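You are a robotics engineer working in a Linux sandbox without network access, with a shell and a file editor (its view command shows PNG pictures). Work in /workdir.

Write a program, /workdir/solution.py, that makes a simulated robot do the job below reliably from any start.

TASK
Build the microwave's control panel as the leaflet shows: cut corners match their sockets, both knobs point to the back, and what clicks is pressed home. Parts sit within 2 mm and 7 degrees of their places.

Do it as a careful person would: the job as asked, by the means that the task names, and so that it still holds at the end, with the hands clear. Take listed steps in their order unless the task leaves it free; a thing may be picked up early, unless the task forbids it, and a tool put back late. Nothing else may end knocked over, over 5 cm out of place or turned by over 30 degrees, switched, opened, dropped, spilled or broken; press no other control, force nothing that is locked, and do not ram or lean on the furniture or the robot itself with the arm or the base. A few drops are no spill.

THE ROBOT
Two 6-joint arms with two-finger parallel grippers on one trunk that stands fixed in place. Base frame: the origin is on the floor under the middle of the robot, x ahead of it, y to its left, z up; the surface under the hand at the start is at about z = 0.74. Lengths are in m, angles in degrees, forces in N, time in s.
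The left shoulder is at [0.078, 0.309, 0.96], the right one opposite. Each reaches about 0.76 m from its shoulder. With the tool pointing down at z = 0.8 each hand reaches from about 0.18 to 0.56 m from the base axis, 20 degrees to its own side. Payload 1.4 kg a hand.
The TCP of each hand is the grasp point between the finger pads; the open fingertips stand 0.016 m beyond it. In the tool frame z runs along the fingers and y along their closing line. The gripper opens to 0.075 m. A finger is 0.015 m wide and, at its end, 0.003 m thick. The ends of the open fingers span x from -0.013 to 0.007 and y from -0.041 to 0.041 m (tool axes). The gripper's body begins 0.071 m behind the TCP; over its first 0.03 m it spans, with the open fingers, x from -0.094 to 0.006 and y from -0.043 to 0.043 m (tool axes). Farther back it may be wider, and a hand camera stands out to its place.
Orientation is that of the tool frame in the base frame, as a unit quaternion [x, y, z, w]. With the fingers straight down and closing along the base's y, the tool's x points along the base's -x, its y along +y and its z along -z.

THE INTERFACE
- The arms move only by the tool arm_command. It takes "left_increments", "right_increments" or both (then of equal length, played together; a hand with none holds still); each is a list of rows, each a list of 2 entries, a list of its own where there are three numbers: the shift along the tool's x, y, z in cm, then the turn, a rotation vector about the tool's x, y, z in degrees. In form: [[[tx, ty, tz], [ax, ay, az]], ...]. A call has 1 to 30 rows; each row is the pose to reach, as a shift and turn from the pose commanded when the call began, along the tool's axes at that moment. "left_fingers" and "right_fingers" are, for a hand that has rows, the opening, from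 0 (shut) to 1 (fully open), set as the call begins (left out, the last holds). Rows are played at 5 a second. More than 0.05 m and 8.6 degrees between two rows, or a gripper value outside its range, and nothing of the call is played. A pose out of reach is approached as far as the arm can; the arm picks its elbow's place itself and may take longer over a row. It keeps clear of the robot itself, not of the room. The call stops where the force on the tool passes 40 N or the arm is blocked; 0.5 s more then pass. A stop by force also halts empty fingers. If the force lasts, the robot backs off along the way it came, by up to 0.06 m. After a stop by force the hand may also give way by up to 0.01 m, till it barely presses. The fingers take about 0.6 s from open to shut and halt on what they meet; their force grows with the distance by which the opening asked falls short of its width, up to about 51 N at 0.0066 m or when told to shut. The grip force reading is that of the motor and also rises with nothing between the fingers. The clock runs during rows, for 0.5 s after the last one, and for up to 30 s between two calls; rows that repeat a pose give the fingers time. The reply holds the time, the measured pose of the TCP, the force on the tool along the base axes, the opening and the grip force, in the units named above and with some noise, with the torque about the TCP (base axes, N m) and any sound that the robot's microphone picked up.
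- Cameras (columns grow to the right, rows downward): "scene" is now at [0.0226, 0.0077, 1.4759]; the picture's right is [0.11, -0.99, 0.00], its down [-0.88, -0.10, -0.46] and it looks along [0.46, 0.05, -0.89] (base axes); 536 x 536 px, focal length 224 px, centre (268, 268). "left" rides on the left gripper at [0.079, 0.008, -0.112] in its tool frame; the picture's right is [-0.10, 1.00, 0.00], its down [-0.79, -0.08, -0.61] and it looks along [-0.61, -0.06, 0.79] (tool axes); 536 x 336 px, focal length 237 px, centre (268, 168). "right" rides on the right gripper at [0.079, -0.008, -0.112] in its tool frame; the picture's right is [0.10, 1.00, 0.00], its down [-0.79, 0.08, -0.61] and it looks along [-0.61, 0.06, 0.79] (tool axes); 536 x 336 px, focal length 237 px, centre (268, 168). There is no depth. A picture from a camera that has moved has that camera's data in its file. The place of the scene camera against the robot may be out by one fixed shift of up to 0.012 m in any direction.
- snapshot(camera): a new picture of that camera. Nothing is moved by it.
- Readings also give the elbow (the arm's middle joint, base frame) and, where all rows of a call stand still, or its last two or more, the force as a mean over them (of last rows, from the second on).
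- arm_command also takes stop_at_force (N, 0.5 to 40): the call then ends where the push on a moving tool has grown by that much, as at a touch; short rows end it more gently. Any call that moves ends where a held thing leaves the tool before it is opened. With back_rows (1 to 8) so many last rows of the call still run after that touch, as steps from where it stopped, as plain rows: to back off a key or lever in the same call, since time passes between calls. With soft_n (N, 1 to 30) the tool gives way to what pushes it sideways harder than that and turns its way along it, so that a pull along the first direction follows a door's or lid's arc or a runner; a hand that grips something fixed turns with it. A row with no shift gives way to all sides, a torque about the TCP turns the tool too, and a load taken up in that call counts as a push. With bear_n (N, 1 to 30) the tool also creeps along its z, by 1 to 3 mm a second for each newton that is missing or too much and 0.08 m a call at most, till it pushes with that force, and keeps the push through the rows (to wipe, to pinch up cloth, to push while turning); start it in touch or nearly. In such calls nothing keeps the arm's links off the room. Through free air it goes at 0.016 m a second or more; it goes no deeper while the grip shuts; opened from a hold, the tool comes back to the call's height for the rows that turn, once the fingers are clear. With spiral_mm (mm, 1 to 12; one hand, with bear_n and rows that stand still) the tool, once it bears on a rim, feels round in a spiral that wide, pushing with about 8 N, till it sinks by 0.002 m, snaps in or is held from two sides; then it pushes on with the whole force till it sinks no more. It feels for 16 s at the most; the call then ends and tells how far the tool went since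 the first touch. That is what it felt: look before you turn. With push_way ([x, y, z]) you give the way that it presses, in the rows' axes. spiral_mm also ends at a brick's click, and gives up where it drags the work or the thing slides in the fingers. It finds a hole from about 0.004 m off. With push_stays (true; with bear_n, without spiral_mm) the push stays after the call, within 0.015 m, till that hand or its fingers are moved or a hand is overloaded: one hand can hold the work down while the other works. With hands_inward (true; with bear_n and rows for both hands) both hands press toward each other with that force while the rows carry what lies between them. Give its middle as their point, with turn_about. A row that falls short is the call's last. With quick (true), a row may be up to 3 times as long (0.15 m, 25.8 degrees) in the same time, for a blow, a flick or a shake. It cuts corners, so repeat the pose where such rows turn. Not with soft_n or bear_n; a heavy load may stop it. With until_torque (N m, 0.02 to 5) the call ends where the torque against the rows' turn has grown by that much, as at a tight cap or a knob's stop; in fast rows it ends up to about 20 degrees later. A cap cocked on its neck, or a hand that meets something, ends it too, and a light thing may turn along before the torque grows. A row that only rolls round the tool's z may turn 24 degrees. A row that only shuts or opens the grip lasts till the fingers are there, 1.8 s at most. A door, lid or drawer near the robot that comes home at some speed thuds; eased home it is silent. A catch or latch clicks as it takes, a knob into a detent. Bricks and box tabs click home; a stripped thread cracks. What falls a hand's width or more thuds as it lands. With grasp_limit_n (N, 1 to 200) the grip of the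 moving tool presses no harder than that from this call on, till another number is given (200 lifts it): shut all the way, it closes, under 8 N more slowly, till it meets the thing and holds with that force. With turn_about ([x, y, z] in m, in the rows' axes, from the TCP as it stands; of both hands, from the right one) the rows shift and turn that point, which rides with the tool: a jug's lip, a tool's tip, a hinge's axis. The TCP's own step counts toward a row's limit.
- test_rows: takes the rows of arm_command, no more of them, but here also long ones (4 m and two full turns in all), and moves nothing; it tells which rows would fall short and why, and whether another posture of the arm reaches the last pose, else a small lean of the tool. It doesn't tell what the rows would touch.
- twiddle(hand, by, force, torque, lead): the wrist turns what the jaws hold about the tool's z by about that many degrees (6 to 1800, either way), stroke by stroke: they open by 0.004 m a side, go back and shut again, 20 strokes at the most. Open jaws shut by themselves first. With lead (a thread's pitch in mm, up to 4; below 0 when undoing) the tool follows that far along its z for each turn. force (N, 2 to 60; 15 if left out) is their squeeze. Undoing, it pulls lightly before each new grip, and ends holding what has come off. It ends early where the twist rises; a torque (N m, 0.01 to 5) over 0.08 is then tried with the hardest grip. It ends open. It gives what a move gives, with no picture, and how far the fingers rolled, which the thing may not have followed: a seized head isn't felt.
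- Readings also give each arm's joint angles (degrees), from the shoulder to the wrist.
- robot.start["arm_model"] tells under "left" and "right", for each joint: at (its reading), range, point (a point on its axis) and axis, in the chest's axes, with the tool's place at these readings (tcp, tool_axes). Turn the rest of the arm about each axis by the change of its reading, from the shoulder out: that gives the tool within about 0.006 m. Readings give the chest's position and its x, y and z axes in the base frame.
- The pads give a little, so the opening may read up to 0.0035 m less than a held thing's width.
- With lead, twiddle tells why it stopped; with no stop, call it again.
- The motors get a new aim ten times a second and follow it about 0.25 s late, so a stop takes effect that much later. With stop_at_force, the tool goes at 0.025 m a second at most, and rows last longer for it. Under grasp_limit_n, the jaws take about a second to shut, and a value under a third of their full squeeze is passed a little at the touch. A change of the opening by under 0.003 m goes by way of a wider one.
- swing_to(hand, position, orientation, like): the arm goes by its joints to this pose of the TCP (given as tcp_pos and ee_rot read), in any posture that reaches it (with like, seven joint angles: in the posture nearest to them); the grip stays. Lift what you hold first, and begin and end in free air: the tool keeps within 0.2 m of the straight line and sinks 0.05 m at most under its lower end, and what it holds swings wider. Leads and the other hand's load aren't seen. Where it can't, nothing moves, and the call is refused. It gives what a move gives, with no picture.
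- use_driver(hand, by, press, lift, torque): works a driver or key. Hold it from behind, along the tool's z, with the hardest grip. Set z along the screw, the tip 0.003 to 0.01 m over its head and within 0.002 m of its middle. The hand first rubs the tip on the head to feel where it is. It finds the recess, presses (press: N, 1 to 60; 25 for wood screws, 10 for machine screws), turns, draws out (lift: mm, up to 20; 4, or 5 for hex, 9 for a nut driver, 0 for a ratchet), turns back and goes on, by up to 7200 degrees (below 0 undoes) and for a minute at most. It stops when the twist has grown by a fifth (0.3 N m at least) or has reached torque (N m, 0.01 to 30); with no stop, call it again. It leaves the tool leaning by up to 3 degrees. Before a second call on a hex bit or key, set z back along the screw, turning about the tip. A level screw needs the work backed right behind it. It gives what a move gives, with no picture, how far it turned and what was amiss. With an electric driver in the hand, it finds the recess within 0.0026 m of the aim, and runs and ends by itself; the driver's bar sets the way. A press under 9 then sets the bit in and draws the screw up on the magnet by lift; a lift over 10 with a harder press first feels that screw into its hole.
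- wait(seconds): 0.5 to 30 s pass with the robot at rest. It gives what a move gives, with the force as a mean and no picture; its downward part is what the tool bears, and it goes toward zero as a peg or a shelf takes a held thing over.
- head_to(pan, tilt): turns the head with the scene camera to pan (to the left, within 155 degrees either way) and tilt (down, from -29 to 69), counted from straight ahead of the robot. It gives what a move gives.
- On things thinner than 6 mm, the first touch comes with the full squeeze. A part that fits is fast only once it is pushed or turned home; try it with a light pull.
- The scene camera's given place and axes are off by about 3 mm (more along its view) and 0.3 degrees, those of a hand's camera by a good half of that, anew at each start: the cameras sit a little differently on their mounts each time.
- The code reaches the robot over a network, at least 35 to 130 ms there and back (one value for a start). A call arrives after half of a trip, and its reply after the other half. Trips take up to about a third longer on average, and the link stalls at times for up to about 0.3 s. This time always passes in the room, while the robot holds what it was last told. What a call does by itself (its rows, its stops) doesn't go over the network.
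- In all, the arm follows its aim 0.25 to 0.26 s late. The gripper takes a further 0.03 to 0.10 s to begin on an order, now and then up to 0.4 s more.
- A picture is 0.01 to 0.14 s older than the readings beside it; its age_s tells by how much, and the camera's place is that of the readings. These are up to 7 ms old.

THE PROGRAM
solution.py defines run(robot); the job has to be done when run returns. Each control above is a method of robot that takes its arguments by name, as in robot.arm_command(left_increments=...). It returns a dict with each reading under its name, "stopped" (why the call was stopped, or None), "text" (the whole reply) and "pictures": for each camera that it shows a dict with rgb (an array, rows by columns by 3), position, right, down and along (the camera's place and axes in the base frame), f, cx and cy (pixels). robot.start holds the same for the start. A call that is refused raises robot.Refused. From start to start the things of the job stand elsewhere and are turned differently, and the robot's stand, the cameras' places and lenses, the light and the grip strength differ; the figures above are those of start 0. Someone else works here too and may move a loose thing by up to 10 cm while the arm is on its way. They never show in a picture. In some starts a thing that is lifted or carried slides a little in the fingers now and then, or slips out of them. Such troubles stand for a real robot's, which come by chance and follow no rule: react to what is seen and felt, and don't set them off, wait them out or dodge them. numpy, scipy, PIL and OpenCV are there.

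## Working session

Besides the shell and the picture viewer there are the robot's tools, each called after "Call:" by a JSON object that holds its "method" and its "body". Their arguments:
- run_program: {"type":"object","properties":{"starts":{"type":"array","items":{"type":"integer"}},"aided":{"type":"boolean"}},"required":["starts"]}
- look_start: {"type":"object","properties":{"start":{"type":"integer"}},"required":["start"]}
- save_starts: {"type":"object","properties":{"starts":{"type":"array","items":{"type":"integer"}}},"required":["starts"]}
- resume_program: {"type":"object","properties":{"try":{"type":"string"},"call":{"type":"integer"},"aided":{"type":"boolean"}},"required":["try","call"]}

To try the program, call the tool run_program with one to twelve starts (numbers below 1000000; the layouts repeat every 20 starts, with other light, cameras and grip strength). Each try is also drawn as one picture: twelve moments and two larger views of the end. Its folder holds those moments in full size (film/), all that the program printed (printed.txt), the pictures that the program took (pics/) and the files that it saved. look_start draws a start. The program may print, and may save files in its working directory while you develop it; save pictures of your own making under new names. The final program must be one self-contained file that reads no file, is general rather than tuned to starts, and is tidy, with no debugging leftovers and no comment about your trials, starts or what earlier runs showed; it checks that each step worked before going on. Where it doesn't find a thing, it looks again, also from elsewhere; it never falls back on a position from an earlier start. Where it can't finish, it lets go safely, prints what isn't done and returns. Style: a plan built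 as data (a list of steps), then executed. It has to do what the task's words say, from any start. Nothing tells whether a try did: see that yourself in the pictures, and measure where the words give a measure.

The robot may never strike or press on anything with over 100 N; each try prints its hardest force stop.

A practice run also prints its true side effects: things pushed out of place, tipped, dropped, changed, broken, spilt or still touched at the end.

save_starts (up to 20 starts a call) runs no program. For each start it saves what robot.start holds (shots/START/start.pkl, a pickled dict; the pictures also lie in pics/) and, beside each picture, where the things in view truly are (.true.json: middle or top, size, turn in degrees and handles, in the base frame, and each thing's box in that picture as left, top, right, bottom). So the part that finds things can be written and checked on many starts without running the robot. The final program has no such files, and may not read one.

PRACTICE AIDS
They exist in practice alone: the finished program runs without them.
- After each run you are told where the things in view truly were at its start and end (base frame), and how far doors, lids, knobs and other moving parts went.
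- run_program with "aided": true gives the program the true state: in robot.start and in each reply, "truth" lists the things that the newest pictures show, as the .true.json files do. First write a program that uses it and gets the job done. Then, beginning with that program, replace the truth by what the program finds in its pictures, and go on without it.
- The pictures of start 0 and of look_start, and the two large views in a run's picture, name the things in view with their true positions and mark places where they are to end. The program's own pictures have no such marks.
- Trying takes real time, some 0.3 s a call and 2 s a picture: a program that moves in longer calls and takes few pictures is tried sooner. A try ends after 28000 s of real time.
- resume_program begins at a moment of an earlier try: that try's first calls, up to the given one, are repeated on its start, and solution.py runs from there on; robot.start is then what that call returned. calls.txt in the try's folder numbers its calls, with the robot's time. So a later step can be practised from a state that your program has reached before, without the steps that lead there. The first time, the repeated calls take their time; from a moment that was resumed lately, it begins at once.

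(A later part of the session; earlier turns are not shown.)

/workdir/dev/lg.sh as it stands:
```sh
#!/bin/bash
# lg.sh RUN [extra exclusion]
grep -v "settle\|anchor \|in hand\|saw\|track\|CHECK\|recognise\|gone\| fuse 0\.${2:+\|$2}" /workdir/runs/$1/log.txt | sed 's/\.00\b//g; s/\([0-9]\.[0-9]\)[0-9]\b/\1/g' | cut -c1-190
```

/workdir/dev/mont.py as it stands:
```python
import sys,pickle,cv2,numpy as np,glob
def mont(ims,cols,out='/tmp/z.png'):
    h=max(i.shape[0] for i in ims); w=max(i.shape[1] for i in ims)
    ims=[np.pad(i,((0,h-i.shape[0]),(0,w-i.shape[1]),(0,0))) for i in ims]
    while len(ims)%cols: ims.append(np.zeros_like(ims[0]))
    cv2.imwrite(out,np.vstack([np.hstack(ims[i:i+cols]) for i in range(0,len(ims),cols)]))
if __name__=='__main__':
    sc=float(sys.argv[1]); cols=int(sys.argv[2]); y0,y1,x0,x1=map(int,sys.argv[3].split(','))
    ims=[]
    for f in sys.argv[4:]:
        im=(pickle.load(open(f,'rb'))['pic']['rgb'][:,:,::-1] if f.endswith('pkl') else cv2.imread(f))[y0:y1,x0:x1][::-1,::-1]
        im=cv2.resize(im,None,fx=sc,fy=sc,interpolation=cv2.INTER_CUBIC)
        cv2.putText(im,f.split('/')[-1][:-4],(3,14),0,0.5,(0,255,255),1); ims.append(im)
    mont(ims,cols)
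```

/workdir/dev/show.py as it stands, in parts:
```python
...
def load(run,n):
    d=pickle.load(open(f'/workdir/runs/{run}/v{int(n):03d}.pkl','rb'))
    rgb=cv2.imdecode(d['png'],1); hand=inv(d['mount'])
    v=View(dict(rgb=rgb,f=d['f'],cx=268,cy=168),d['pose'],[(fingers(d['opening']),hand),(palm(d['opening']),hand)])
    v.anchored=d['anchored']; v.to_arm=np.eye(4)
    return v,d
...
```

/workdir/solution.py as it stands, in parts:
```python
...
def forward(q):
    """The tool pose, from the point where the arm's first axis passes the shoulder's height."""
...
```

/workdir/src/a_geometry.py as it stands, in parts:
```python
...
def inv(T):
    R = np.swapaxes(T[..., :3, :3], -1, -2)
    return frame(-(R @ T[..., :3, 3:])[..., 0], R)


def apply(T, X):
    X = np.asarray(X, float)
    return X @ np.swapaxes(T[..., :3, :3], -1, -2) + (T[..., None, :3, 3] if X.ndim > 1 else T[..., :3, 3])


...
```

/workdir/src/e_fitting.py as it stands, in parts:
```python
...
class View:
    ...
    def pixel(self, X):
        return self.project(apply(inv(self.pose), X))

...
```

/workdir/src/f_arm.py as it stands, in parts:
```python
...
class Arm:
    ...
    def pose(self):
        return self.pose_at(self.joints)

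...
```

View /workdir/runs/024_start2/film.png

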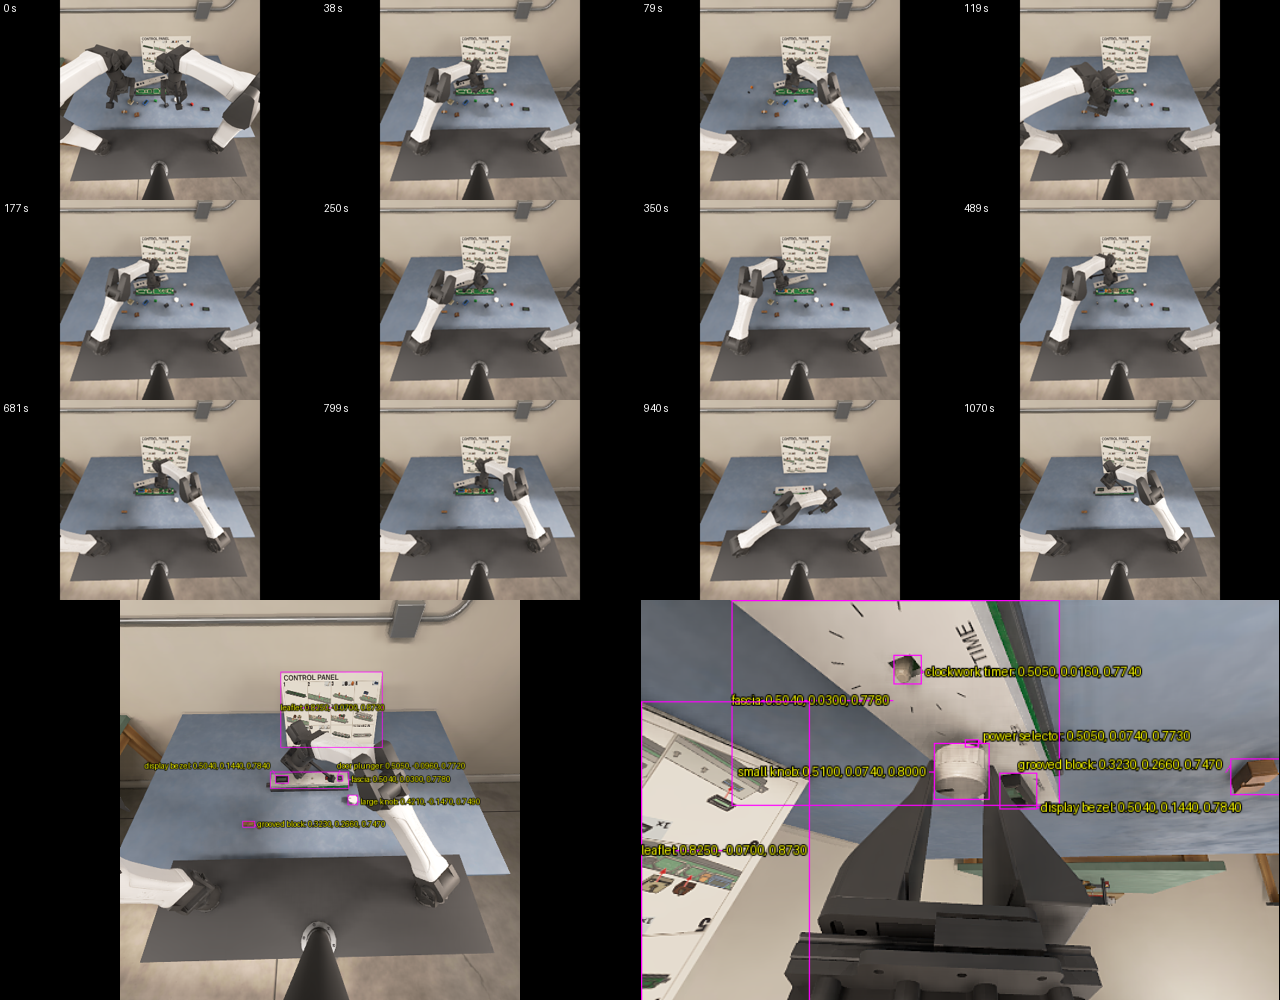

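```bash
cd /workdir && ls start0 start0/pics; dev/lg.sh 024_start2 | awk -F' ' '{c=substr($1,2)+0; if(c>=583) print}' | head -70
```

```text
start0:
pics

start0/pics:
000_left.json
000_left.png
000_right.json
000_right.png
000_scene.json
000_scene.png
c583 v184 PICK fascia [408.3 200.6] 59.7 left cost 0.0 width 58 opening 75 pitch 16 heading 59.7
c586 v185   inspect [408.3 200.8 -0.1] 59.8 0.8 [[fascia [408 204 748] [740 756] 61 0]]
c592 v187   gripped 57.4 60
c596 v189 SEAT -90.6 pitch 15.8 heading -90.7 leeway 31.4 tip 4.4
c600 v190   MISS False [1.8 -1.4 29.2 -0.3 -0.0 -0.3] [[ timer [505 16 774] [756 791] -90 0] [fascia [504 30 802] [793 810] -90 0]]
c600 v190  way [0 0 16.3 0 0 0] [0 0 -3]
c603 v191   MISS False [-0.0 0.8 -1.6 0.1 -0.1 -0.0] [[ timer [505 16 774] [756 791] -90 0] [fascia [506 32 786] [778 794] -90 0]]
c605 v192   MISS False [2.0 -0.5 4.3 -0.1 -1.8 -0.1] [[ timer [505 16 774] [756 791] -90 0] [fascia [505 30 778] [764 792] -90 2]]
c607 v193   MISS False [1.3 0.1 4.6 -0.4 -1.8 0.0] [[ timer [505 16 774] [756 791] -90 0] [fascia [505 30 778] [764 792] -90 2]]
c609 v194   MISS False [1.1 0.1 4.3 -0.3 -1.7 -0.0] [[ timer [505 16 774] [756 791] -90 0] [fascia [505 30 778] [764 792] -90 2]]
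c612 v195   AFTER [0.4 0.7 4.9 0.0 -0.7 -0.0] 0.7 [[ timer [505 16 774] [756 791] -90 0] [fascia [505 30 778] [764 793] -90 2]]
c613 v195 POKE [503.3 25.5 40.1] left pitch 23 heading -60
c618 v196   poked [-1.8 -0.4 -4.4 0.7 -0.5 -0.1]
c620 v197   AFTER [0.3 -0.0 -1.6 0.2 0.0 0.6] 0.5 [[ timer [505 16 774] [756 791] -90 0] [fascia [506 30 778] [764 793] -90 2]]
c623 v197 PICK bezel [329.5 -379.5] 84.7 right cost 1.0 width 28 opening 48 pitch 16 heading -95.2
c626 v198   inspect [325.8 -377.2 -0.2] 84.0 0.8 [[ bezel [334 -374 746] [740 751] -95 0]]
c634 v200   gripped 26.7 59.7
c638 v202 PUT [330 -200] 120
c642 v203   down [1.1 1.8 -0.5 0.1 -0.1 0.1]
c647 v203 PICK bezel [327.7 -199.9] 120.1 left cost 0.0 width 28 opening 48 pitch 23 heading -59.8
c650 v204   inspect [326.9 -201.7 -0.6] 120.6 0.8 [[ bezel [333 -198 746] [740 751] -59 0]]
c667 v208   gripped 26.7 59.9
c671 v210 SEAT 89.3 pitch 22.9 heading -92.0 leeway 37.6 tip 5.0
c674 v211   MISS True [5.1 1.2 18.2 -0.5 -0.5 0.1] [[module [505 144 765] [756 774] -90 0] [ bezel [504 150 802] [797 808] -90 1]]
c674 v211  way [2.6 -2.6 10.1 -6.2 -2.6 0] [-2.1 2.1 -3.5]
c677 v212   MISS True [0.3 1.1 -1.6 0.0 0.1 -0.0] [[module [505 144 765] [756 774] -90 0] [ bezel [506 148 792] [785 800] -90 5]]
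c679 v213   MISS True [1.6 -0.0 1.8 -0.2 -0.3 0.1] [[module [505 144 765] [756 774] -90 0] [ bezel [505 147 786] [780 792] -90 1]]
c679 v213   gauge -2.1
c680 v213  way [2.6 2.6 10.1 6.2 -2.6 0] [-2.1 -2.1 -3.5]
c682 v214   MISS True [0.3 -1.0 -0.9 -0.8 -0.4 -0.2] [[module [505 144 765] [756 774] -90 0] [ bezel [504 147 792] [784 801] -91 8]]
c683 v214 TEXT [heard: snap]
c684 v215   MISS True [-0.3 -0.4 0.7 -0.1 1.2 0.2] [[module [505 144 765] [756 774] -90 0] [ bezel [506 144 784] [777 791] -90 2]]
c687 v216   AFTER [-0.2 -0.5 1.0 -1.9 1.3 0.1] 0.8 [[module [505 144 765] [756 774] -90 0] [ bezel [505 144 784] [777 791] -90 2]]
c690 v216 PICK small knob [566.2 -242.2] 118.3 right cost 1.0 width 28 opening 48 pitch 16 heading -1.6
c693 v217   inspect [567 -244.1 -0.4] 119.0 0.8 [[l knob [571 -238 749] [740 758] 119 0]]
c698 v219   gripped 26.8 60.1
c702 v221 PUT [570 -240] 180
c706 v222   down [0.9 0.1 -0.2 -0.1 -0.2 -0.3]
c709 v222 PICK small knob [569.0 -240.1] 179.7 right cost 0.1 width 28 opening 48 pitch 30 heading -30.3
c712 v223   inspect [569.5 -243.4 -0.1] -177.1 0.8 [[l knob [573 -237 749] [740 758] 179 0]]
c717 v225   gripped 26.6 60
c721 v227 SEAT -90.6 pitch 30.7 heading 56.9 leeway 32.6 tip 4.5
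c724 v228   MISS True [1.3 -1.0 24.9 -0.5 -0.7 -0.6] [[lector [505 74 774] [756 791] -90 0] [l knob [503 71 815] [806 824] -96 1]]
c724 v228  way [1.0 -1.0 16.5 8.8 8.8 0] [-2.1 2.1 -3.5]
c726 v229   MISS True [1.0 0.2 -0.8 -0.0 -0.0 -0.2] [[lector [505 74 774] [756 791] -90 0] [l knob [502 69 805] [792 819] -94 14]]
c728 v230   MISS True [3.7 -3.2 3.6 -0.5 -1.0 -0.3] [[lector [506 74 774] [756 792] -90 1] [l knob [501 68 794] [785 803] -95 1]]
c728 v230   gauge -12.9
c729 v230  way [1.0 1.0 16.5 -8.8 8.8 0] [-2.1 -2.1 -3.5]
c735 v231   MISS True [2.4 -1.6 -2.6 -0.4 -0.3 -0.5] [[lector [508 76 782] [764 800] -92 1] [l knob [505 68 803] [790 816] -96 14]]
c741 v232   MISS True [2.0 -0.9 -2.5 -0.3 -0.3 -0.0] [[lector [508 76 780] [761 799] -93 4] [l knob [506 68 803] [790 816] -96 13]]
c747 v233   MISS True [-3.1 2.5 3.4 0.6 0.6 0.3] [[lector [505 74 777] [757 797] -87 8] [l knob [510 72 810] [797 823] -95 13]]
c749 v234   MISS True [-2.4 5.7 9.2 0.9 0.5 -0.0] [[lector [505 74 773] [756 791] -90 0] [l knob [510 74 800] [790 809] -94 3]]
c749 v234   gauge -0.5
c749 v234 CRASH Traceback (most recent call last):
```

View /workdir/start0/pics/000_scene.png

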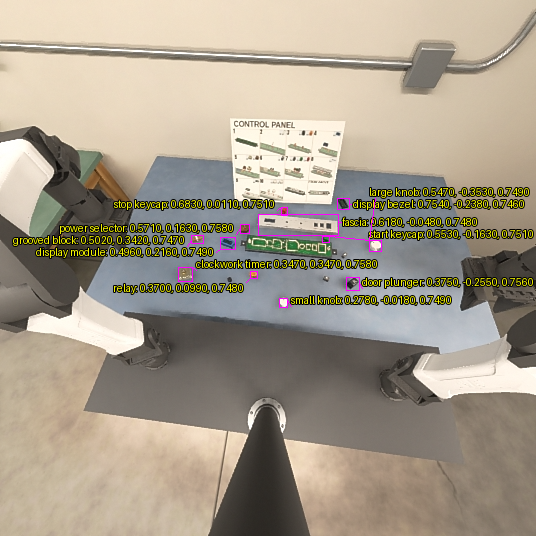

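```bash
cd /workdir && for s in 1 2 3 5; do echo == $s; dev/lg.sh 024_start$s | awk '/PICK fuse/{p=1} /PICK buzzer/{p=0} p' | grep -v "PICK\|inspect\|gripped" | cut -c1-150 | head -16; done; cat dev/bias2.py
```

```text
== 1
c119 v35 SEAT -90.6 pitch 16.1 heading -87.1 leeway 35.8 tip -0.7
c123 v36   MISS True [-0.4 -0.3 24.8 0.5 0.2 0.2] [[e fuse [505 100 790] [786 794] 93 3]]
c123 v36  way [0 0 11.3 0 0 0] [0 0 -3]
c126 v37   MISS True [0.7 -0.3 -1.4 -0.1 -0.0 0.0] [[e fuse [505 98 775] [771 779] 92 2]]
c128 v38   MISS True [1.1 0.6 6.2 0.1 -0.1 -0] [[e fuse [506 98 772] [768 775] 92 2]]
c129 v38  way [0 0 11.3 0 0 0] [0 0 -3]
c130 v39   MISS True [-0.1 -2.0 -2.9 -0.2 0.2 -0.0] [[e fuse [503 100 774] [770 777] 92 1]]
c133 v40   MISS True [-1.1 -0.6 -0.2 -0.1 -0.3 0.2] [[e fuse [505 100 776] [773 780] 92 2]]
c135 v41   MISS True [-0.5 1.5 5.5 0.1 0.0 0.5] [[e fuse [507 100 771] [767 775] 92 2]]
c137 v42   MISS True [-0.4 1.5 5.5 0.4 0.0 0.5] [[e fuse [507 100 771] [767 775] 92 2]]
c139 v43   MISS True [-0.4 1.6 5.6 0.3 0 0.5] [[e fuse [507 100 771] [767 775] 92 2]]
c142 v44   AFTER [0.6 0.9 2.7 -0.5 -0.1 -0.5] 0.7 [[e fuse [507 99 770] [766 774] 96 5]]
c143 v44 POKE [503.4 88.7 27.5] left pitch 16 heading -90
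c148 v45   poked [-4.8 -2.8 9.2 0.6 -0.8 0.7]
c150 v46   AFTER [0.5 1.6 2.0 0.7 0.1 -1.8] 0.7 [[e fuse [507 98 767] [761 772] 99 64]]
== 2
c122 v36 SEAT 89.3 pitch 15.9 heading -96.1 leeway 27.1 tip 1.0
c125 v37   MISS True [0.4 0.9 26.7 -0.2 -0.6 0.1] [[e fuse [504 49 791] [787 795] -93 3]]
c125 v37  way [0 0 11.3 0 0 0] [0 0 -3]
c127 v38   MISS True [-1.2 0.3 0.1 0.1 -0.1 -0.2] [[e fuse [505 48 776] [772 780] -94 3]]
c129 v39   MISS True [0.0 0.4 4.9 0.4 0.3 0.1] [[e fuse [504 49 770] [766 774] -94 3]]
c131 v40   MISS True [0.2 0.5 4.6 0.1 -0.2 -0.1] [[e fuse [504 49 770] [766 774] -94 3]]
c133 v41   MISS True [0.4 0.5 4.8 0.2 -0.1 -0.2] [[e fuse [504 49 770] [766 774] -94 3]]
c136 v42   AFTER [-0.4 0.5 1.6 -1.0 0.1 -0.4] 0.7 [[e fuse [504 49 770] [766 774] -94 3]]
c137 v42 POKE [503.5 43.5 27.5] left pitch 16 heading -90
c146 v43 TEXT [heard: snap]
c146 v43   poked [3.3 -1.2 0.0 0.3 1.0 -0.5]
c148 v44   AFTER [-0.5 0.5 0.6 0.3 -0.0 0.1] 0.8 [[e fuse [504 48 765] [760 769] -90 65]]
== 3
c120 v35 SEAT 88.9 pitch 37.3 heading -92.3 leeway 21.6 tip 0.7
c123 v36   MISS True [0.0 -3.4 29.6 -0.9 -0.1 0.8] [[e fuse [509 -51 794] [790 797] -90 0]]
c123 v36  way [0 0 11.3 0 0 0] [0 0 -3]
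c126 v37   MISS True [-0.2 0.8 -1.1 0.6 -0.2 0.0] [[e fuse [504 -52 774] [771 778] -91 1]]
c128 v38   MISS True [5.6 1.9 6.4 0.8 0.4 -0] [[e fuse [503 -50 771] [767 775] -91 2]]
c129 v38  way [0 0 11.3 0 0 0] [0 0 -3]
c132 v39   MISS True [-2.5 -0.0 -2.7 0.3 0.1 0.3] [[e fuse [505 -54 773] [769 776] -91 1]]
c137 v40   MISS True [-0.5 -0.4 0.3 -0.5 0.0 -0.4] [[e fuse [506 -52 776] [773 779] -91 1]]
c139 v41   MISS True [-0.8 2.1 4.5 0.5 0.7 -0.5] [[e fuse [503 -52 769] [765 773] -91 2]]
c141 v42   MISS True [-0.7 1.9 4.5 0.3 0.5 -0.1] [[e fuse [503 -52 769] [765 773] -91 2]]
c143 v43   MISS True [-0.0 1.6 1.5 -0.2 0.7 -0.6] [[e fuse [503 -52 769] [765 772] -91 2]]
c146 v44   AFTER [-0.2 0.0 0.0 -0.3 -0.2 -0.2] 0.7 [[e fuse [503 -52 769] [765 772] -90 2]]
c147 v44 POKE [511.7 -58.1 27.5] left pitch 37 heading -90
c154 v45 TEXT [heard: snap]
c154 v45   poked [2.8 -3.9 0.9 0.9 -0.2 -0.5]
c156 v46   AFTER [-0.1 0.3 1.0 1.8 -0.0 1.1] 0.7 [[e fuse [503 -52 766] [760 771] -83 63]]
== 5
c119 v35 SEAT -88.8 pitch 29.8 heading -85.0 leeway 20.3 tip -0.5
c123 v36   MISS True [-0.8 1.5 24.1 0.2 0.6 0.6] [[e fuse [557 51 789] [786 793] 93 1]]
c123 v36  way [0 0 11.3 0 0 0] [0 0 -3]
c125 v37   MISS True [-0.3 -0.1 0.3 0.3 0.2 0.4] [[e fuse [555 50 777] [773 780] 93 1]]
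c127 v38   MISS True [-2.6 -1.2 6.1 0.1 -0.0 0.1] [[e fuse [554 53 771] [768 775] 92 0]]
c128 v38  way [0 0 11.3 0 0 0] [0 0 -3]
c130 v39   MISS True [0.1 0.1 -0.5 0.1 0.0 -0.0] [[e fuse [555 50 776] [773 779] 92 1]]
c132 v40   MISS True [-1.9 -0.0 6.4 0.0 0 0.4] [[e fuse [555 52 772] [768 775] 92 1]]
c133 v40  way [1.2 0 11.3 0 0 0] [0 0 -3]
c139 v41   MISS True [1.5 -1.2 -6.2 -0.3 0.1 0.2] [[e fuse [554 47 770] [767 774] 91 1]]
c141 v42   MISS True [0.6 -0.6 1.3 -0.1 0.1 -0.2] [[e fuse [554 48 778] [774 781] 91 1]]
c143 v43   MISS True [-3.0 -0.4 6.1 0.3 0.2 0.1] [[e fuse [555 53 771] [768 774] 91 0]]
c144 v43  way [-1.2 0 11.3 0 0 0] [0 0 -3]
c146 v44   MISS True [-0.6 0.2 1.7 0.0 0.0 0.2] [[e fuse [555 52 778] [775 781] 91 1]]
c148 v45   MISS True [-2.4 -1.0 6.5 0.4 -0.0 0.3] [[e fuse [554 52 772] [768 775] 91 1]]
c149 v45  way [0 0 11.3 0 0 0] [0 0 -3]
import sys
sys.path[:0]=['/workdir','/workdir/dev']
from show import *
run=sys.argv[1]
res={}
for n in range(40,153):
    v,d=load(run,n)
    if not d['anchored']: continue
    things=[(k,P,f) for k,P,f in d['things'] if apart(P,d['board'])<260]
    for k,P,f in things:
        if not f or k=='line fuse' or k=='fuse': continue
        T=inv(v.pose)@P
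        if T[2,3]>200 or not v.inside(v.pixel(P[:3,3]),30): continue
        bl=[(K[k2].shape,inv(v.pose)@P2) for k2,P2,f2 in things if P2 is not P]+[(Shape(BOARD.solids[2:],0),inv(v.pose)@d['board'])]
        fit=fit_edges(v,K[k].shape,T,knowledge(5,5,5,1,1,1),bl,(2.5,2))
        if fit.count<60: continue
        c=np.array([0,0,8.]); sh=apply(fit.pose,c)-apply(T,c); s=unit(apply(T,c)); r=unit(np.cross([0,1,0],s)); dn=np.cross(s,r)
        res.setdefault((k,abs(wrap(yaw_of(v.pose@inv(d['mount'])@frame(yaw=180)),180))>45),[]).append([sh@r,sh@dn,sh@s,fit.support,T[2,3]])
for k,r in sorted(res.items()): print(k,len(r),np.median(r,0),np.std(r,0)[:3])
```

```bash
cd /workdir && python3 dev/show.py 024_start2 4 60,180,190,350 38r 39r 40r 41r 42r 43r
```

```text
(no output)
```

View /tmp/z.png

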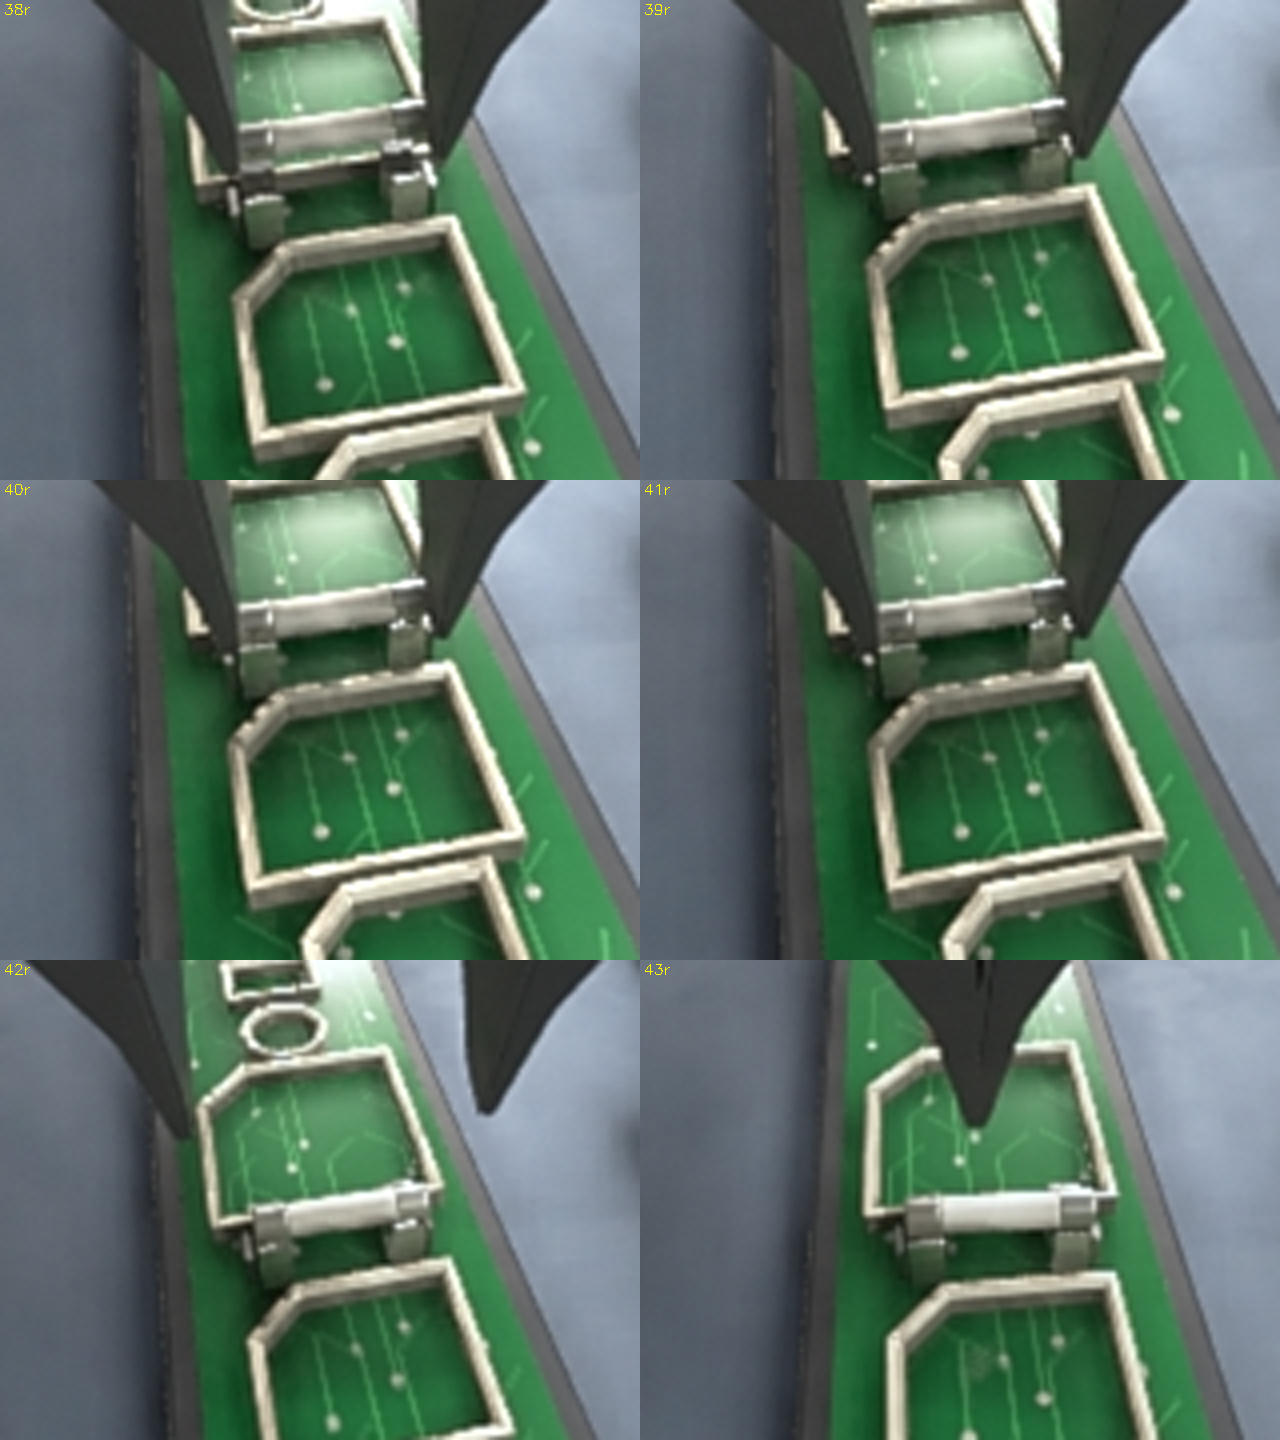

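```bash
cd /workdir && cat > dev/rect.py <<'E'
"""rect.py plane value  a0,a1,b0,b1 scale RUN:v ... ; plane x|y|z in board frame, grid every 2 mm"""
import sys
sys.path[:0]=['/workdir','/workdir/dev']
from show import *
ax='xyz'.index(sys.argv[1]); val=float(sys.argv[2]); a0,a1,b0,b1=map(float,sys.argv[3].split(',')); sc=float(sys.argv[4])
oth=[i for i in range(3) if i!=ax]; ims=[]
for s in sys.argv[5:]:
    run,n=s.split(':'); v,d=load(run,n)
    A,B=np.meshgrid(np.arange(a0,a1,1/sc),np.arange(b1,b0,-1/sc)); P=np.zeros(A.shape+(3,)); P[...,ax]=val; P[...,oth[0]]=A; P[...,oth[1]]=B
    uv=v.pixel(apply(d['board'],P.reshape(-1,3))).reshape(A.shape+(2,)).astype('f4')
    im=np.ascontiguousarray(cv2.remap(v.rgb,uv[...,0],uv[...,1],cv2.INTER_CUBIC).clip(0,255).astype('u1')[...,::-1])
    for a in range(int(np.ceil(a0/2))*2,int(a1),2):
        for b in range(int(np.ceil(b0/2))*2,int(b1),2): cv2.circle(im,(int((a-a0)*sc),int((b1-b)*sc)),2 if a%10==0 and b%10==0 else 1,(0,0,255) if a%10==0 or b%10==0 else (0,255,255),-1)
    cv2.putText(im,s+' eye '+str(np.round(apply(inv(d['board']),v.pose[:3,3]))),(3,14),0,0.45,(0,255,255),1); ims.append(im)
mont(ims,max(1,min(len(ims),int(1600//ims[0].shape[1]))))
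E
python3 dev/rect.py x -22 -22,22,-2,24 16 024_start2:37 024_start2:42 024_start5:36 024_start3:36 024_start1:36 024_start3:44
```

```text
(no output)
```

View /tmp/z.png

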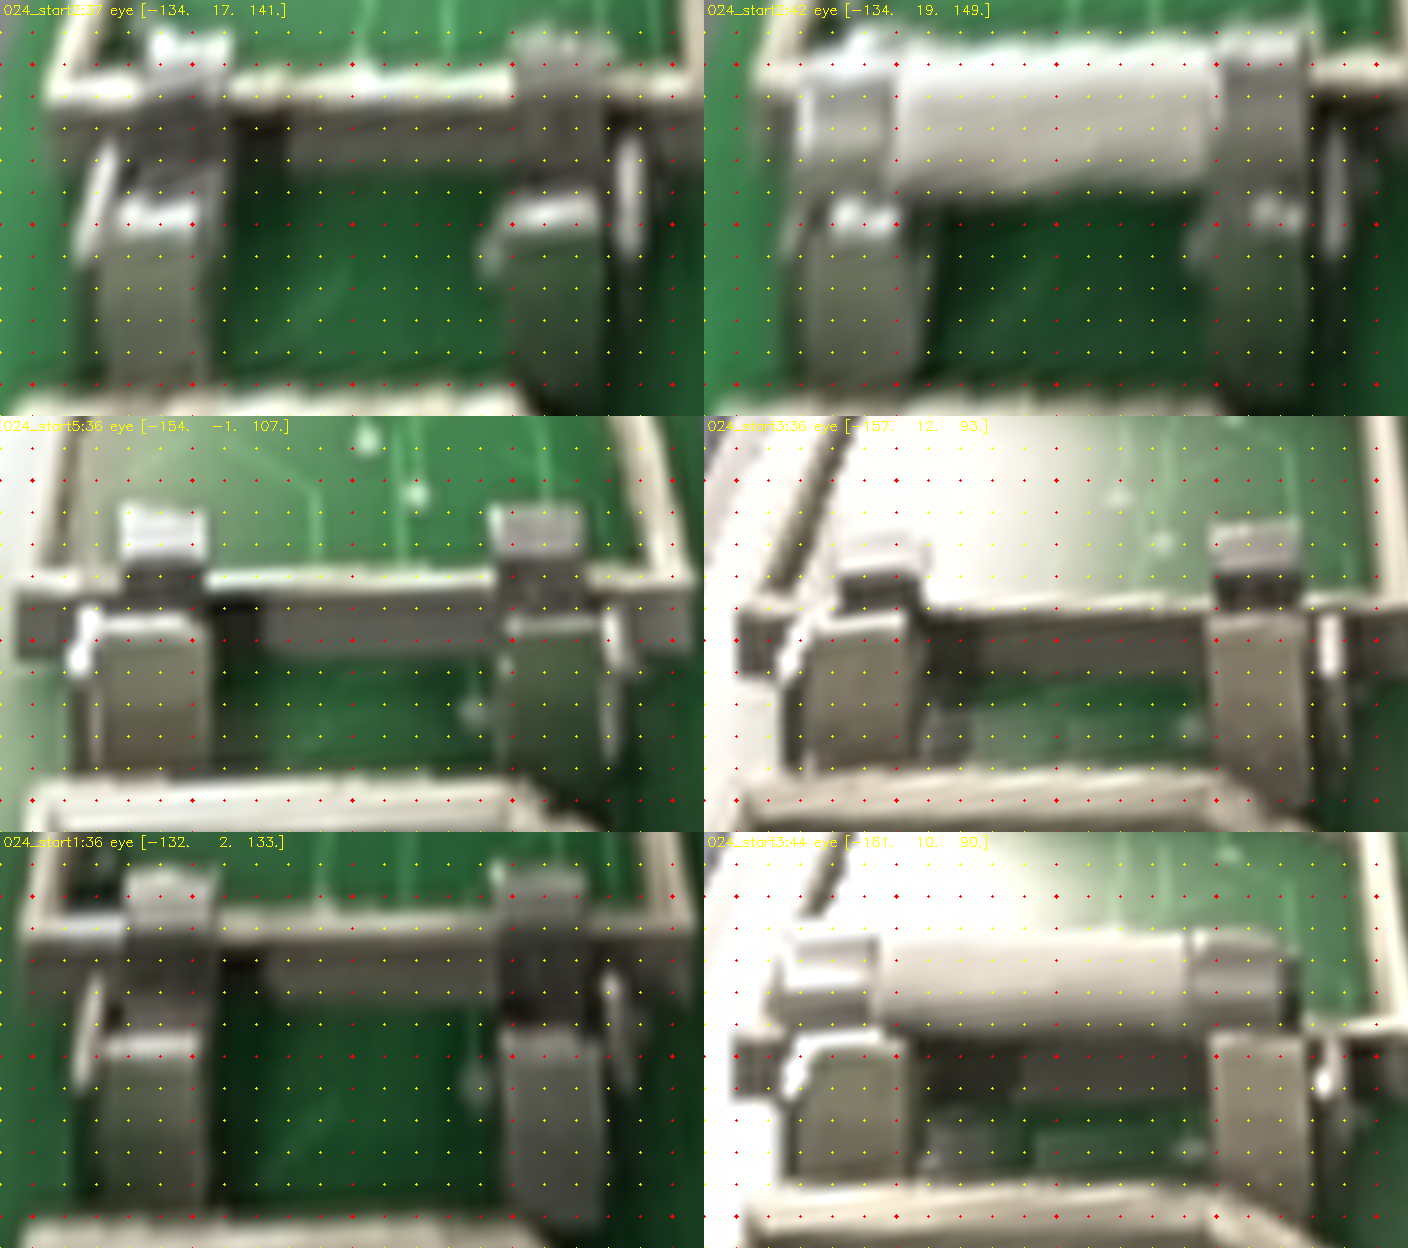

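```bash
cd /workdir && dev/lg.sh 024_start1 | awk '/PICK fascia/{p=1} p' | cut -c1-170 | head -16;  python3 dev/show.py 024_start1 1.4 all 190r 191r 192r 195r
```

```text
c576 v184 PICK fascia [301.8 134.6] -96.4 left cost 0.0 width 24.2 opening 35.2 pitch 16 heading -6.5
c579 v185   inspect [302.1 131.5 -1.3] -96.2 0.7 [[fascia [303 139 748] [740 756] -96 0]]
c587 v187   gripped 22.7 60.1
c591 v189 SEAT -90.6 pitch 16.2 heading -0.9 leeway 53.5 tip 10.0
c594 v190   MISS True [-5.1 -1.8 26.6 -0.1 0.7 0.2] [[ timer [505 66 774] [756 791] -90 0]]
c594 v190  way [0 0 16.3 0 0 0] [0 0 -3]
c599 v191   MISS True [-0.1 0.1 -0.9 -0.0 -0.1 0.0] [[ timer [505 66 774] [756 791] -90 0] [fascia [505 81 788] [779 796] -90 1]]
c601 v192   MISS True [1.0 2.5 3.4 0.5 -1.4 0.6] [[ timer [505 66 774] [756 791] -90 0] [fascia [506 80 778] [764 792] -90 2]]
c603 v193   MISS True [1 1.7 4.0 0.0 -1.5 0.4] [[ timer [505 66 774] [756 791] -90 0] [fascia [505 80 778] [763 792] -90 2]]
c605 v194   MISS True [0.9 1.3 4.0 -0.1 -1.5 0.2] [[ timer [505 66 774] [756 791] -90 0] [fascia [505 80 778] [763 792] -90 2]]
c608 v195   AFTER [1.1 0.4 4.5 0.8 -1.8 -0.0] 0.8 [[ timer [505 66 774] [756 791] -90 0] [fascia [505 80 778] [764 791] -90 2]]
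c609 v195 POKE [503.2 70.7 40.1] left pitch 16 heading 0
c618 v196 TEXT [heard: snap stops so far: 1, the hardest at 40 N stopped in row 11 (left hand): the force on the tool passed its limit at 40 N (the readings are from afte
c618 v196 TROUBLE the left arm was stopped: stopped in row 11 (left hand): the force on the tool passed its limit at 40 N (the readings are from after the stop); the comm
c619 v196 TEXT [stops so far: 1, the hardest at 40 N]
c620 v196 TEXT [stops so far: 1, the hardest at 40 N]
```

View /tmp/z.png

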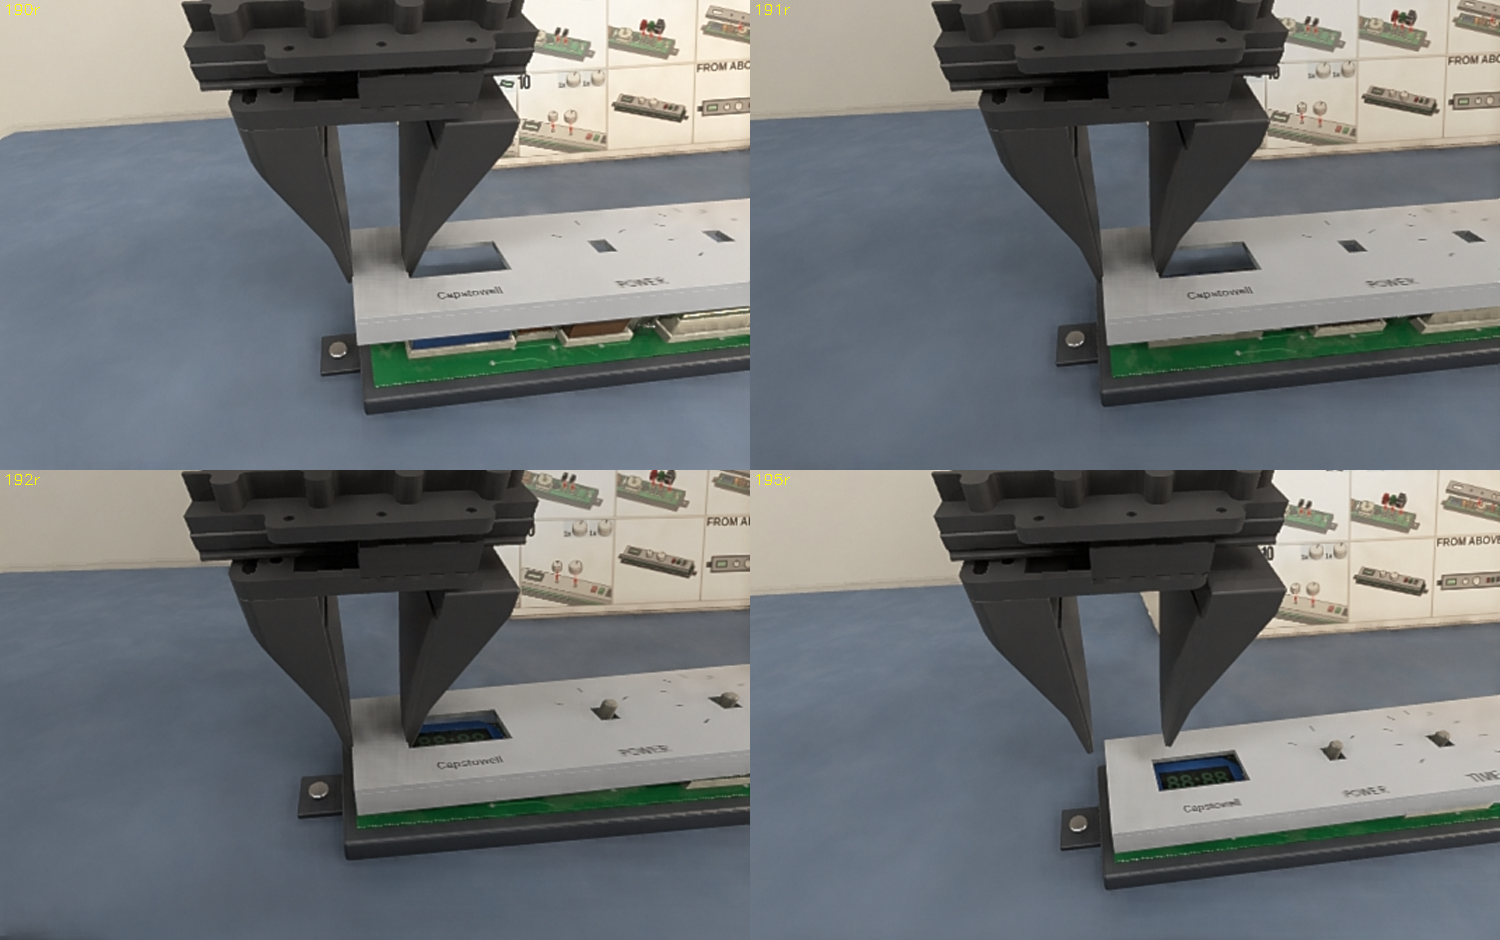

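```bash
cd /workdir && grep -h "TEXT" runs/024_start*/log.txt runs/022_start0/log.txt | grep -v "heard: snap\]\|heard: pop\]\|TEXT \[stops so far: [0-9]*, the hardest at [0-9]* N\]" | cut -c1-520 | head -12; grep -A14 CRASH runs/024_start5/log.txt | tail -5 | cut -c1-250; grep -n "out of reach" -B6 runs/024_start2/log.txt | head -12 | cut -c1-200
```

```text
c618 v196 TEXT [heard: snap stops so far: 1, the hardest at 40 N stopped in row 11 (left hand): the force on the tool passed its limit at 40 N (the readings are from after the stop); the commanded pose is now the measured one]
c300 v95 TEXT [left hand out of reach, approached as far as the arm can: row 3 (row 3: the arm would meet the robot's body; short by 0.004 m and 0.0 degrees)]
c364 v110 TEXT [stops so far: 1, the hardest at 40 N stopped in row 9 (right hand): the force on the tool passed its limit at 40 N (the readings are from after the stop); the commanded pose is now the measured one]
c190 v60 TEXT [left hand out of reach, approached as far as the arm can: row 1 (row 1: the arm can't take that pose from this posture; short by 0.0 m and 4.0 degrees)]
c94 v37 TEXT [stopped in row 10 (left hand): the held thing left the tool; the commanded pose is now the measured one]
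    arm.grip(next((opening for opening in openings if terrain.clearance(tool, finger_points(opening)) > 0), openings[-1]))
    ~~~~~~~~^^^^^^^^^^^^^^^^^^^^^^^^^^^^^^^^^^^^^^^^^^^^^^^^^^^^^^^^^^^^^^^^^^^^^^^^^^^^^^^^^^^^^^^^^^^^^^^^^^^^^^^^^^^^^^
  File "solution.py", line 663, in grip
    self.play([self.aim] * 4, opening, **options)
    ~~~~~~~~~^^^^^^^^^^^^^^^^^^^^^^^^^^^^^^^^^^^^
286-c297 v94   recognise selector [-0.65 -3.09 -0.68 0.08 -0.08 -0.30] 0.82 [0.45 0.73 0.46]
287-c297 v94   inspect [297.20 164.78 -0.72] 10.75 0.82 [[lector [297.00 167.00 758.00] [740.00 775.00] 12.00 0]]
288-c297 v94   settle [-1.04 3.37 30.47]
289-c298 v94   settle [-1.24 1.61 -1.80]
290-c299 v95   track [0.29 0.07 -0.63 0.27 -0.30 -0.03] 0.81 z -1.66 tool [-2.60 2.11 -12.61 0.25 0.65 -0.11]
291-c299 v95   settle [-1.50 1.48 12.82]
292:c300 v95 TEXT [left hand out of reach, approached as far as the arm can: row 3 (row 3: the arm would meet the robot's body; short by 0.004 m and 0.0 degrees)]
293:c300 v95 TROUBLE the left arm was stopped: out of reach
```

```bash
cd /workdir && cat > /tmp/m2.py <<'E'
import sys,pickle
sys.path[:0]=['/workdir']
from solution import *
run,a,b=sys.argv[1],int(sys.argv[2]),int(sys.argv[3])
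f=open(f'/workdir/runs/{run}/moves.pk','rb')
while True:
    try: m=pickle.load(f)
    except EOFError: break
    if a<=m['call']<=b: print(m['call'],m['side'][0],'lag before',m['before'][1]-m['before'][0],'after',m['aims'][-1]-m['q'],'miss',forward(m['joints'])[:3,3]-forward(m['goal'])[:3,3])
E
python3 /tmp/m2.py 024_start1 610 628; python3 /tmp/m2.py 024_start3 360 376;  python3 /tmp/m2.py 024_start2 297 306; python3 /tmp/m2.py 024_start5 184 194; sed -n 188,193p runs/024_start5/calls.txt | cut -c1-400
```

```text
611 l lag before [-0.36 -0.96 -1.02  0.73 -0.78  0.06] after [-0.07  0.92 -0.71 -0.42 -0.52 -0.35] miss [-0.45 -1.32  3.3 ]
613 l lag before [-0.07  0.92 -0.71 -0.42 -0.52 -0.35] after [-0.08  1.07 -0.15  0.22 -0.43  0.06] miss [ 1.92 -1.69  2.68]
614 l lag before [-0.08  1.07 -0.15  0.22 -0.43  0.06] after [-0.02  1.02 -0.91  0.57 -0.27  0.53] miss [ 0.25 -0.98  1.12]
615 l lag before [-0.02  1.02 -0.91  0.57 -0.27  0.53] after [ 0.13  0.79 -0.59  0.65 -0.36  0.25] miss [2.28 0.61 0.21]
616 l lag before [ 0.13  0.79 -0.59  0.65 -0.36  0.25] after [-0.19 -0.93  0.31  0.11 -0.21  0.19] miss [ 0.41  1.93 -0.26]
617 l lag before [-0.19 -0.93  0.31  0.11 -0.21  0.19] after [-0.18 -0.64 -0.19  0.08 -0.1  -0.1 ] miss [ 0.31  1.36 -0.08]
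620 l lag before [-0.02  0.02  0.08 -0.41 -0.15 -0.1 ] after [ 0.18 -1.32 -0.47 -0.07 -0.15 -0.1 ] miss [-1.94  0.95 -3.82]
622 l lag before [ 0.18 -1.32 -0.47 -0.07 -0.15 -0.1 ] after [ 0.56 -1.43  1.39 -0.55  0.81  0.61] miss [ 1.58 -1.68  2.66]
625 l lag before [ 0.56 -1.43  1.39 -0.55  0.81  0.61] after [ 1.08 -1.31  1.91 -1.51  0.98  0.37] miss [ 3.35 -0.69  5.81]
628 l lag before [ 1.08 -1.31  1.91 -1.51  0.98  0.37] after [ 0.2  -0.29  0.83 -1.11  0.73  0.15] miss [ 3.1  -0.79 -0.52]
361 r lag before [-0.34  0.34  0.43 -0.31 -0.7  -0.52] after [-0.37  0.9   0.31 -0.32 -0.84 -0.61] miss [1.   1.09 4.14]
362 r lag before [-0.37  0.9   0.31 -0.32 -0.84 -0.61] after [-0.17  0.99 -0.37  0.12 -0.27 -0.14] miss [1.41 0.62 3.72]
363 r lag before [-0.17  0.99 -0.37  0.12 -0.27 -0.14] after [ 0.14  0.79 -0.31 -0.05  0.46  0.6 ] miss [-0.03  0.43  0.79]
366 r lag before [ 0.05 -0.   -0.01  0.5  -0.03  0.12] after [-0.23 -1.14 -0.86  1.43 -0.22  0.05] miss [ 2.69  0.52 -3.34]
368 r lag before [-0.23 -1.14 -0.86  1.43 -0.22  0.05] after [-0.45 -0.05 -0.96  1.72  0.62  0.37] miss [ 2.38  0.49 -1.16]
370 l lag before [ 0.43 -0.63 -0.54  0.37  0.34  0.67] after [-0.46 -0.2  -0.47  0.76 -0.24 -0.09] miss [ 2.98 -0.32 -3.1 ]
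373 l lag before [-0.46 -0.2  -0.47  0.76 -0.24 -0.09] after [ 0.44 -0.89  0.3   0.16  0.45  0.56] miss [0.52 1.48 0.77]
376 l lag before [ 0.44 -0.89  0.3   0.16  0.45  0.56] after [-0.08 -0.12 -0.35 -0.29  0.29  0.23] miss [ 0.59 -1.83 -2.27]
298 l lag before [ 0.19  0.77  0.24 -0.44 -0.32 -0.38] after [-0.41  0.57  0.25 -0.33 -0.42 -0.43] miss [-1.26  1.6  -1.79]
302 l lag before [ 0.2  -0.07 -0.18  0.17  0.12  0.08] after [ 0.28 -0.9  -0.94  0.44  0.11  0.24] miss [-2.49  0.08 -1.28]
306 l lag before [ 0.28 -0.9  -0.94  0.44  0.11  0.24] after [ 0.49  0.41 -0.93 -0.53  0.74  0.63] miss [-4.22  0.69 -2.69]
184 l lag before [ 0.2  -0.81 -0.86  0.66  0.2   0.17] after [-0.13  0.81 -0.17 -0.42  0.45  0.64] miss [ 0.61 -0.6   1.87]
186 l lag before [-0.13  0.81 -0.17 -0.42  0.45  0.64] after [ 0.37  1.02 -0.83  0.44  0.48 -0.21] miss [-0.77 -0.14 -0.16]
191 l lag before [0. 0. 0. 0. 0. 0.] after [ 0.1   1.42 -9.72  7.87  0.11  0.05] miss [-11.31   4.72 -20.07]
188 259.2 s arm_command
189 259.2 s snapshot
190 261.4 s arm_command
191 262.9 s arm_command
192 263.1 s test_rows
193 263.1 s test_rows
```

```bash
cd /workdir && awk '{c=substr($1,2)+0; if(c>=168&&c<=193) print}' runs/024_start5/log.txt | grep -v "in hand\|recognise\|anchor" | cut -c1-210 | tail -22; cat > /tmp/m3.py <<'E'
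import sys,pickle
sys.path[:0]=['/workdir']
from solution import *
run,a,b=sys.argv[1],int(sys.argv[2]),int(sys.argv[3])
f=open(f'/workdir/runs/{run}/moves.pk','rb')
while True:
    try: m=pickle.load(f)
    except EOFError: break
    if a<=m['call']<=b: print(m['call'],m['side'][0],'q0',m['before'][0],'q',m['q'],'aim',m['aims'][-1])
E
python3 /tmp/m3.py 024_start5 180 194; head -5 runs/024_start5/calls.txt
```

```text
c173 v53   inspect [481.77 235.30 -0.30] -7.20 0.86 [[buzzer [482.00 226.00 747.00] [740.00 754.00] 80.00 0]]
c173 v53   settle [-1.15 -1.28 33.81]
c174 v53   settle [-0.04 -0.75 2.04]
c175 v54   track [-0.17 0.28 -0.36 -0.22 -0.13 -0.01] 0.86 z -0.88 tool [-7.55 -0.67 -14.58 -0.07 -0.14 -0.16]
c175 v54   settle [0.09 -1.05 16.39]
c176 v54   settle [0.03 -0.24 0.64]
c177 v55   track [0.11 0.06 -0.06 -0.22 0.16 0.05] 0.86 z -0.94 tool [-0.01 -0.06 -0.77 0.28 -0.02 0.20]
c178 v55   gripped 14.50 54.50
c179 v56   track [0.21 0.44 -0.02 -0.02 0.19 0.37] 0.83 z -0.97 tool [0.46 0.17 -0.49 0.66 -0.36 0.27]
c182 v57 SEAT -88.89 pitch 30.56 heading -29.32 leeway 31.04 tip 6.73
c185 v58   MISS True [-0.42 1.52 22.41 0.26 0.02 0.79] [[buzzer [555.00 -18.00 786.00] [779.00 793.00] -3.00 1]]
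c185 v58 CHECKPOINT
c185 v58  way [1.85 -1.85 11.75 -7.54 -7.54 0.00] [-2.12 2.12 -3.50]
c185 v58   settle [0.26 -0.81 10.75]
c186 v58   settle [-0.77 -0.14 -0.17]
c187 v59   MISS True [0.09 -0.84 0.05 -0.07 0.36 0.09] [[buzzer [552.00 -20.00 776.00] [766.00 785.00] -4.00 11]]
c188 v59 TEXT [heard: snap]
c189 v60   MISS True [1.56 2.38 -0.26 -0.87 0.60 -0.19] [[buzzer [555.00 -20.00 763.00] [756.00 770.00] -4.00 1]]
c190 v60 TEXT [left hand out of reach, approached as far as the arm can: row 1 (row 1: the arm can't take that pose from this posture; short by 0.0 m and 4.0 degrees)]
c190 v60 TROUBLE the left arm was stopped: out of reach
c192 v60 PUT [490.00 80.00] 0.00
c193 v60 CRASH Traceback (most recent call last):
180 l q0 [-15.47  40.31 102.38  23.75 -25.69 -65.6 ] q [-15.37  36.93 101.83  27.55 -25.58 -65.48] aim [-15.17  36.12 100.97  28.21 -25.38 -65.31]
184 l q0 [-15.37  36.93 101.83  27.55 -25.58 -65.48] q [-32.61  60.26  56.4   31.27   1.39  -3.61] aim [-32.74  61.08  56.23  30.85   1.84  -2.96]
186 l q0 [-32.61  60.26  56.4   31.27   1.39  -3.61] q [-29.02  64.01  51.61  34.75  12.44  -5.26] aim [-28.65  65.03  50.78  35.19  12.92  -5.47]
191 l q0 [-32.49  61.73  59.09  26.5    1.99  -2.75] q [-32.6   57.48  66.46  22.79   1.88  -2.79] aim [-32.49  58.9   56.74  30.66   1.99  -2.75]
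1 0.1 s snapshot
2 0.4 s test_rows
3 3.6 s arm_command
4 3.7 s snapshot
5 4.0 s test_rows
```

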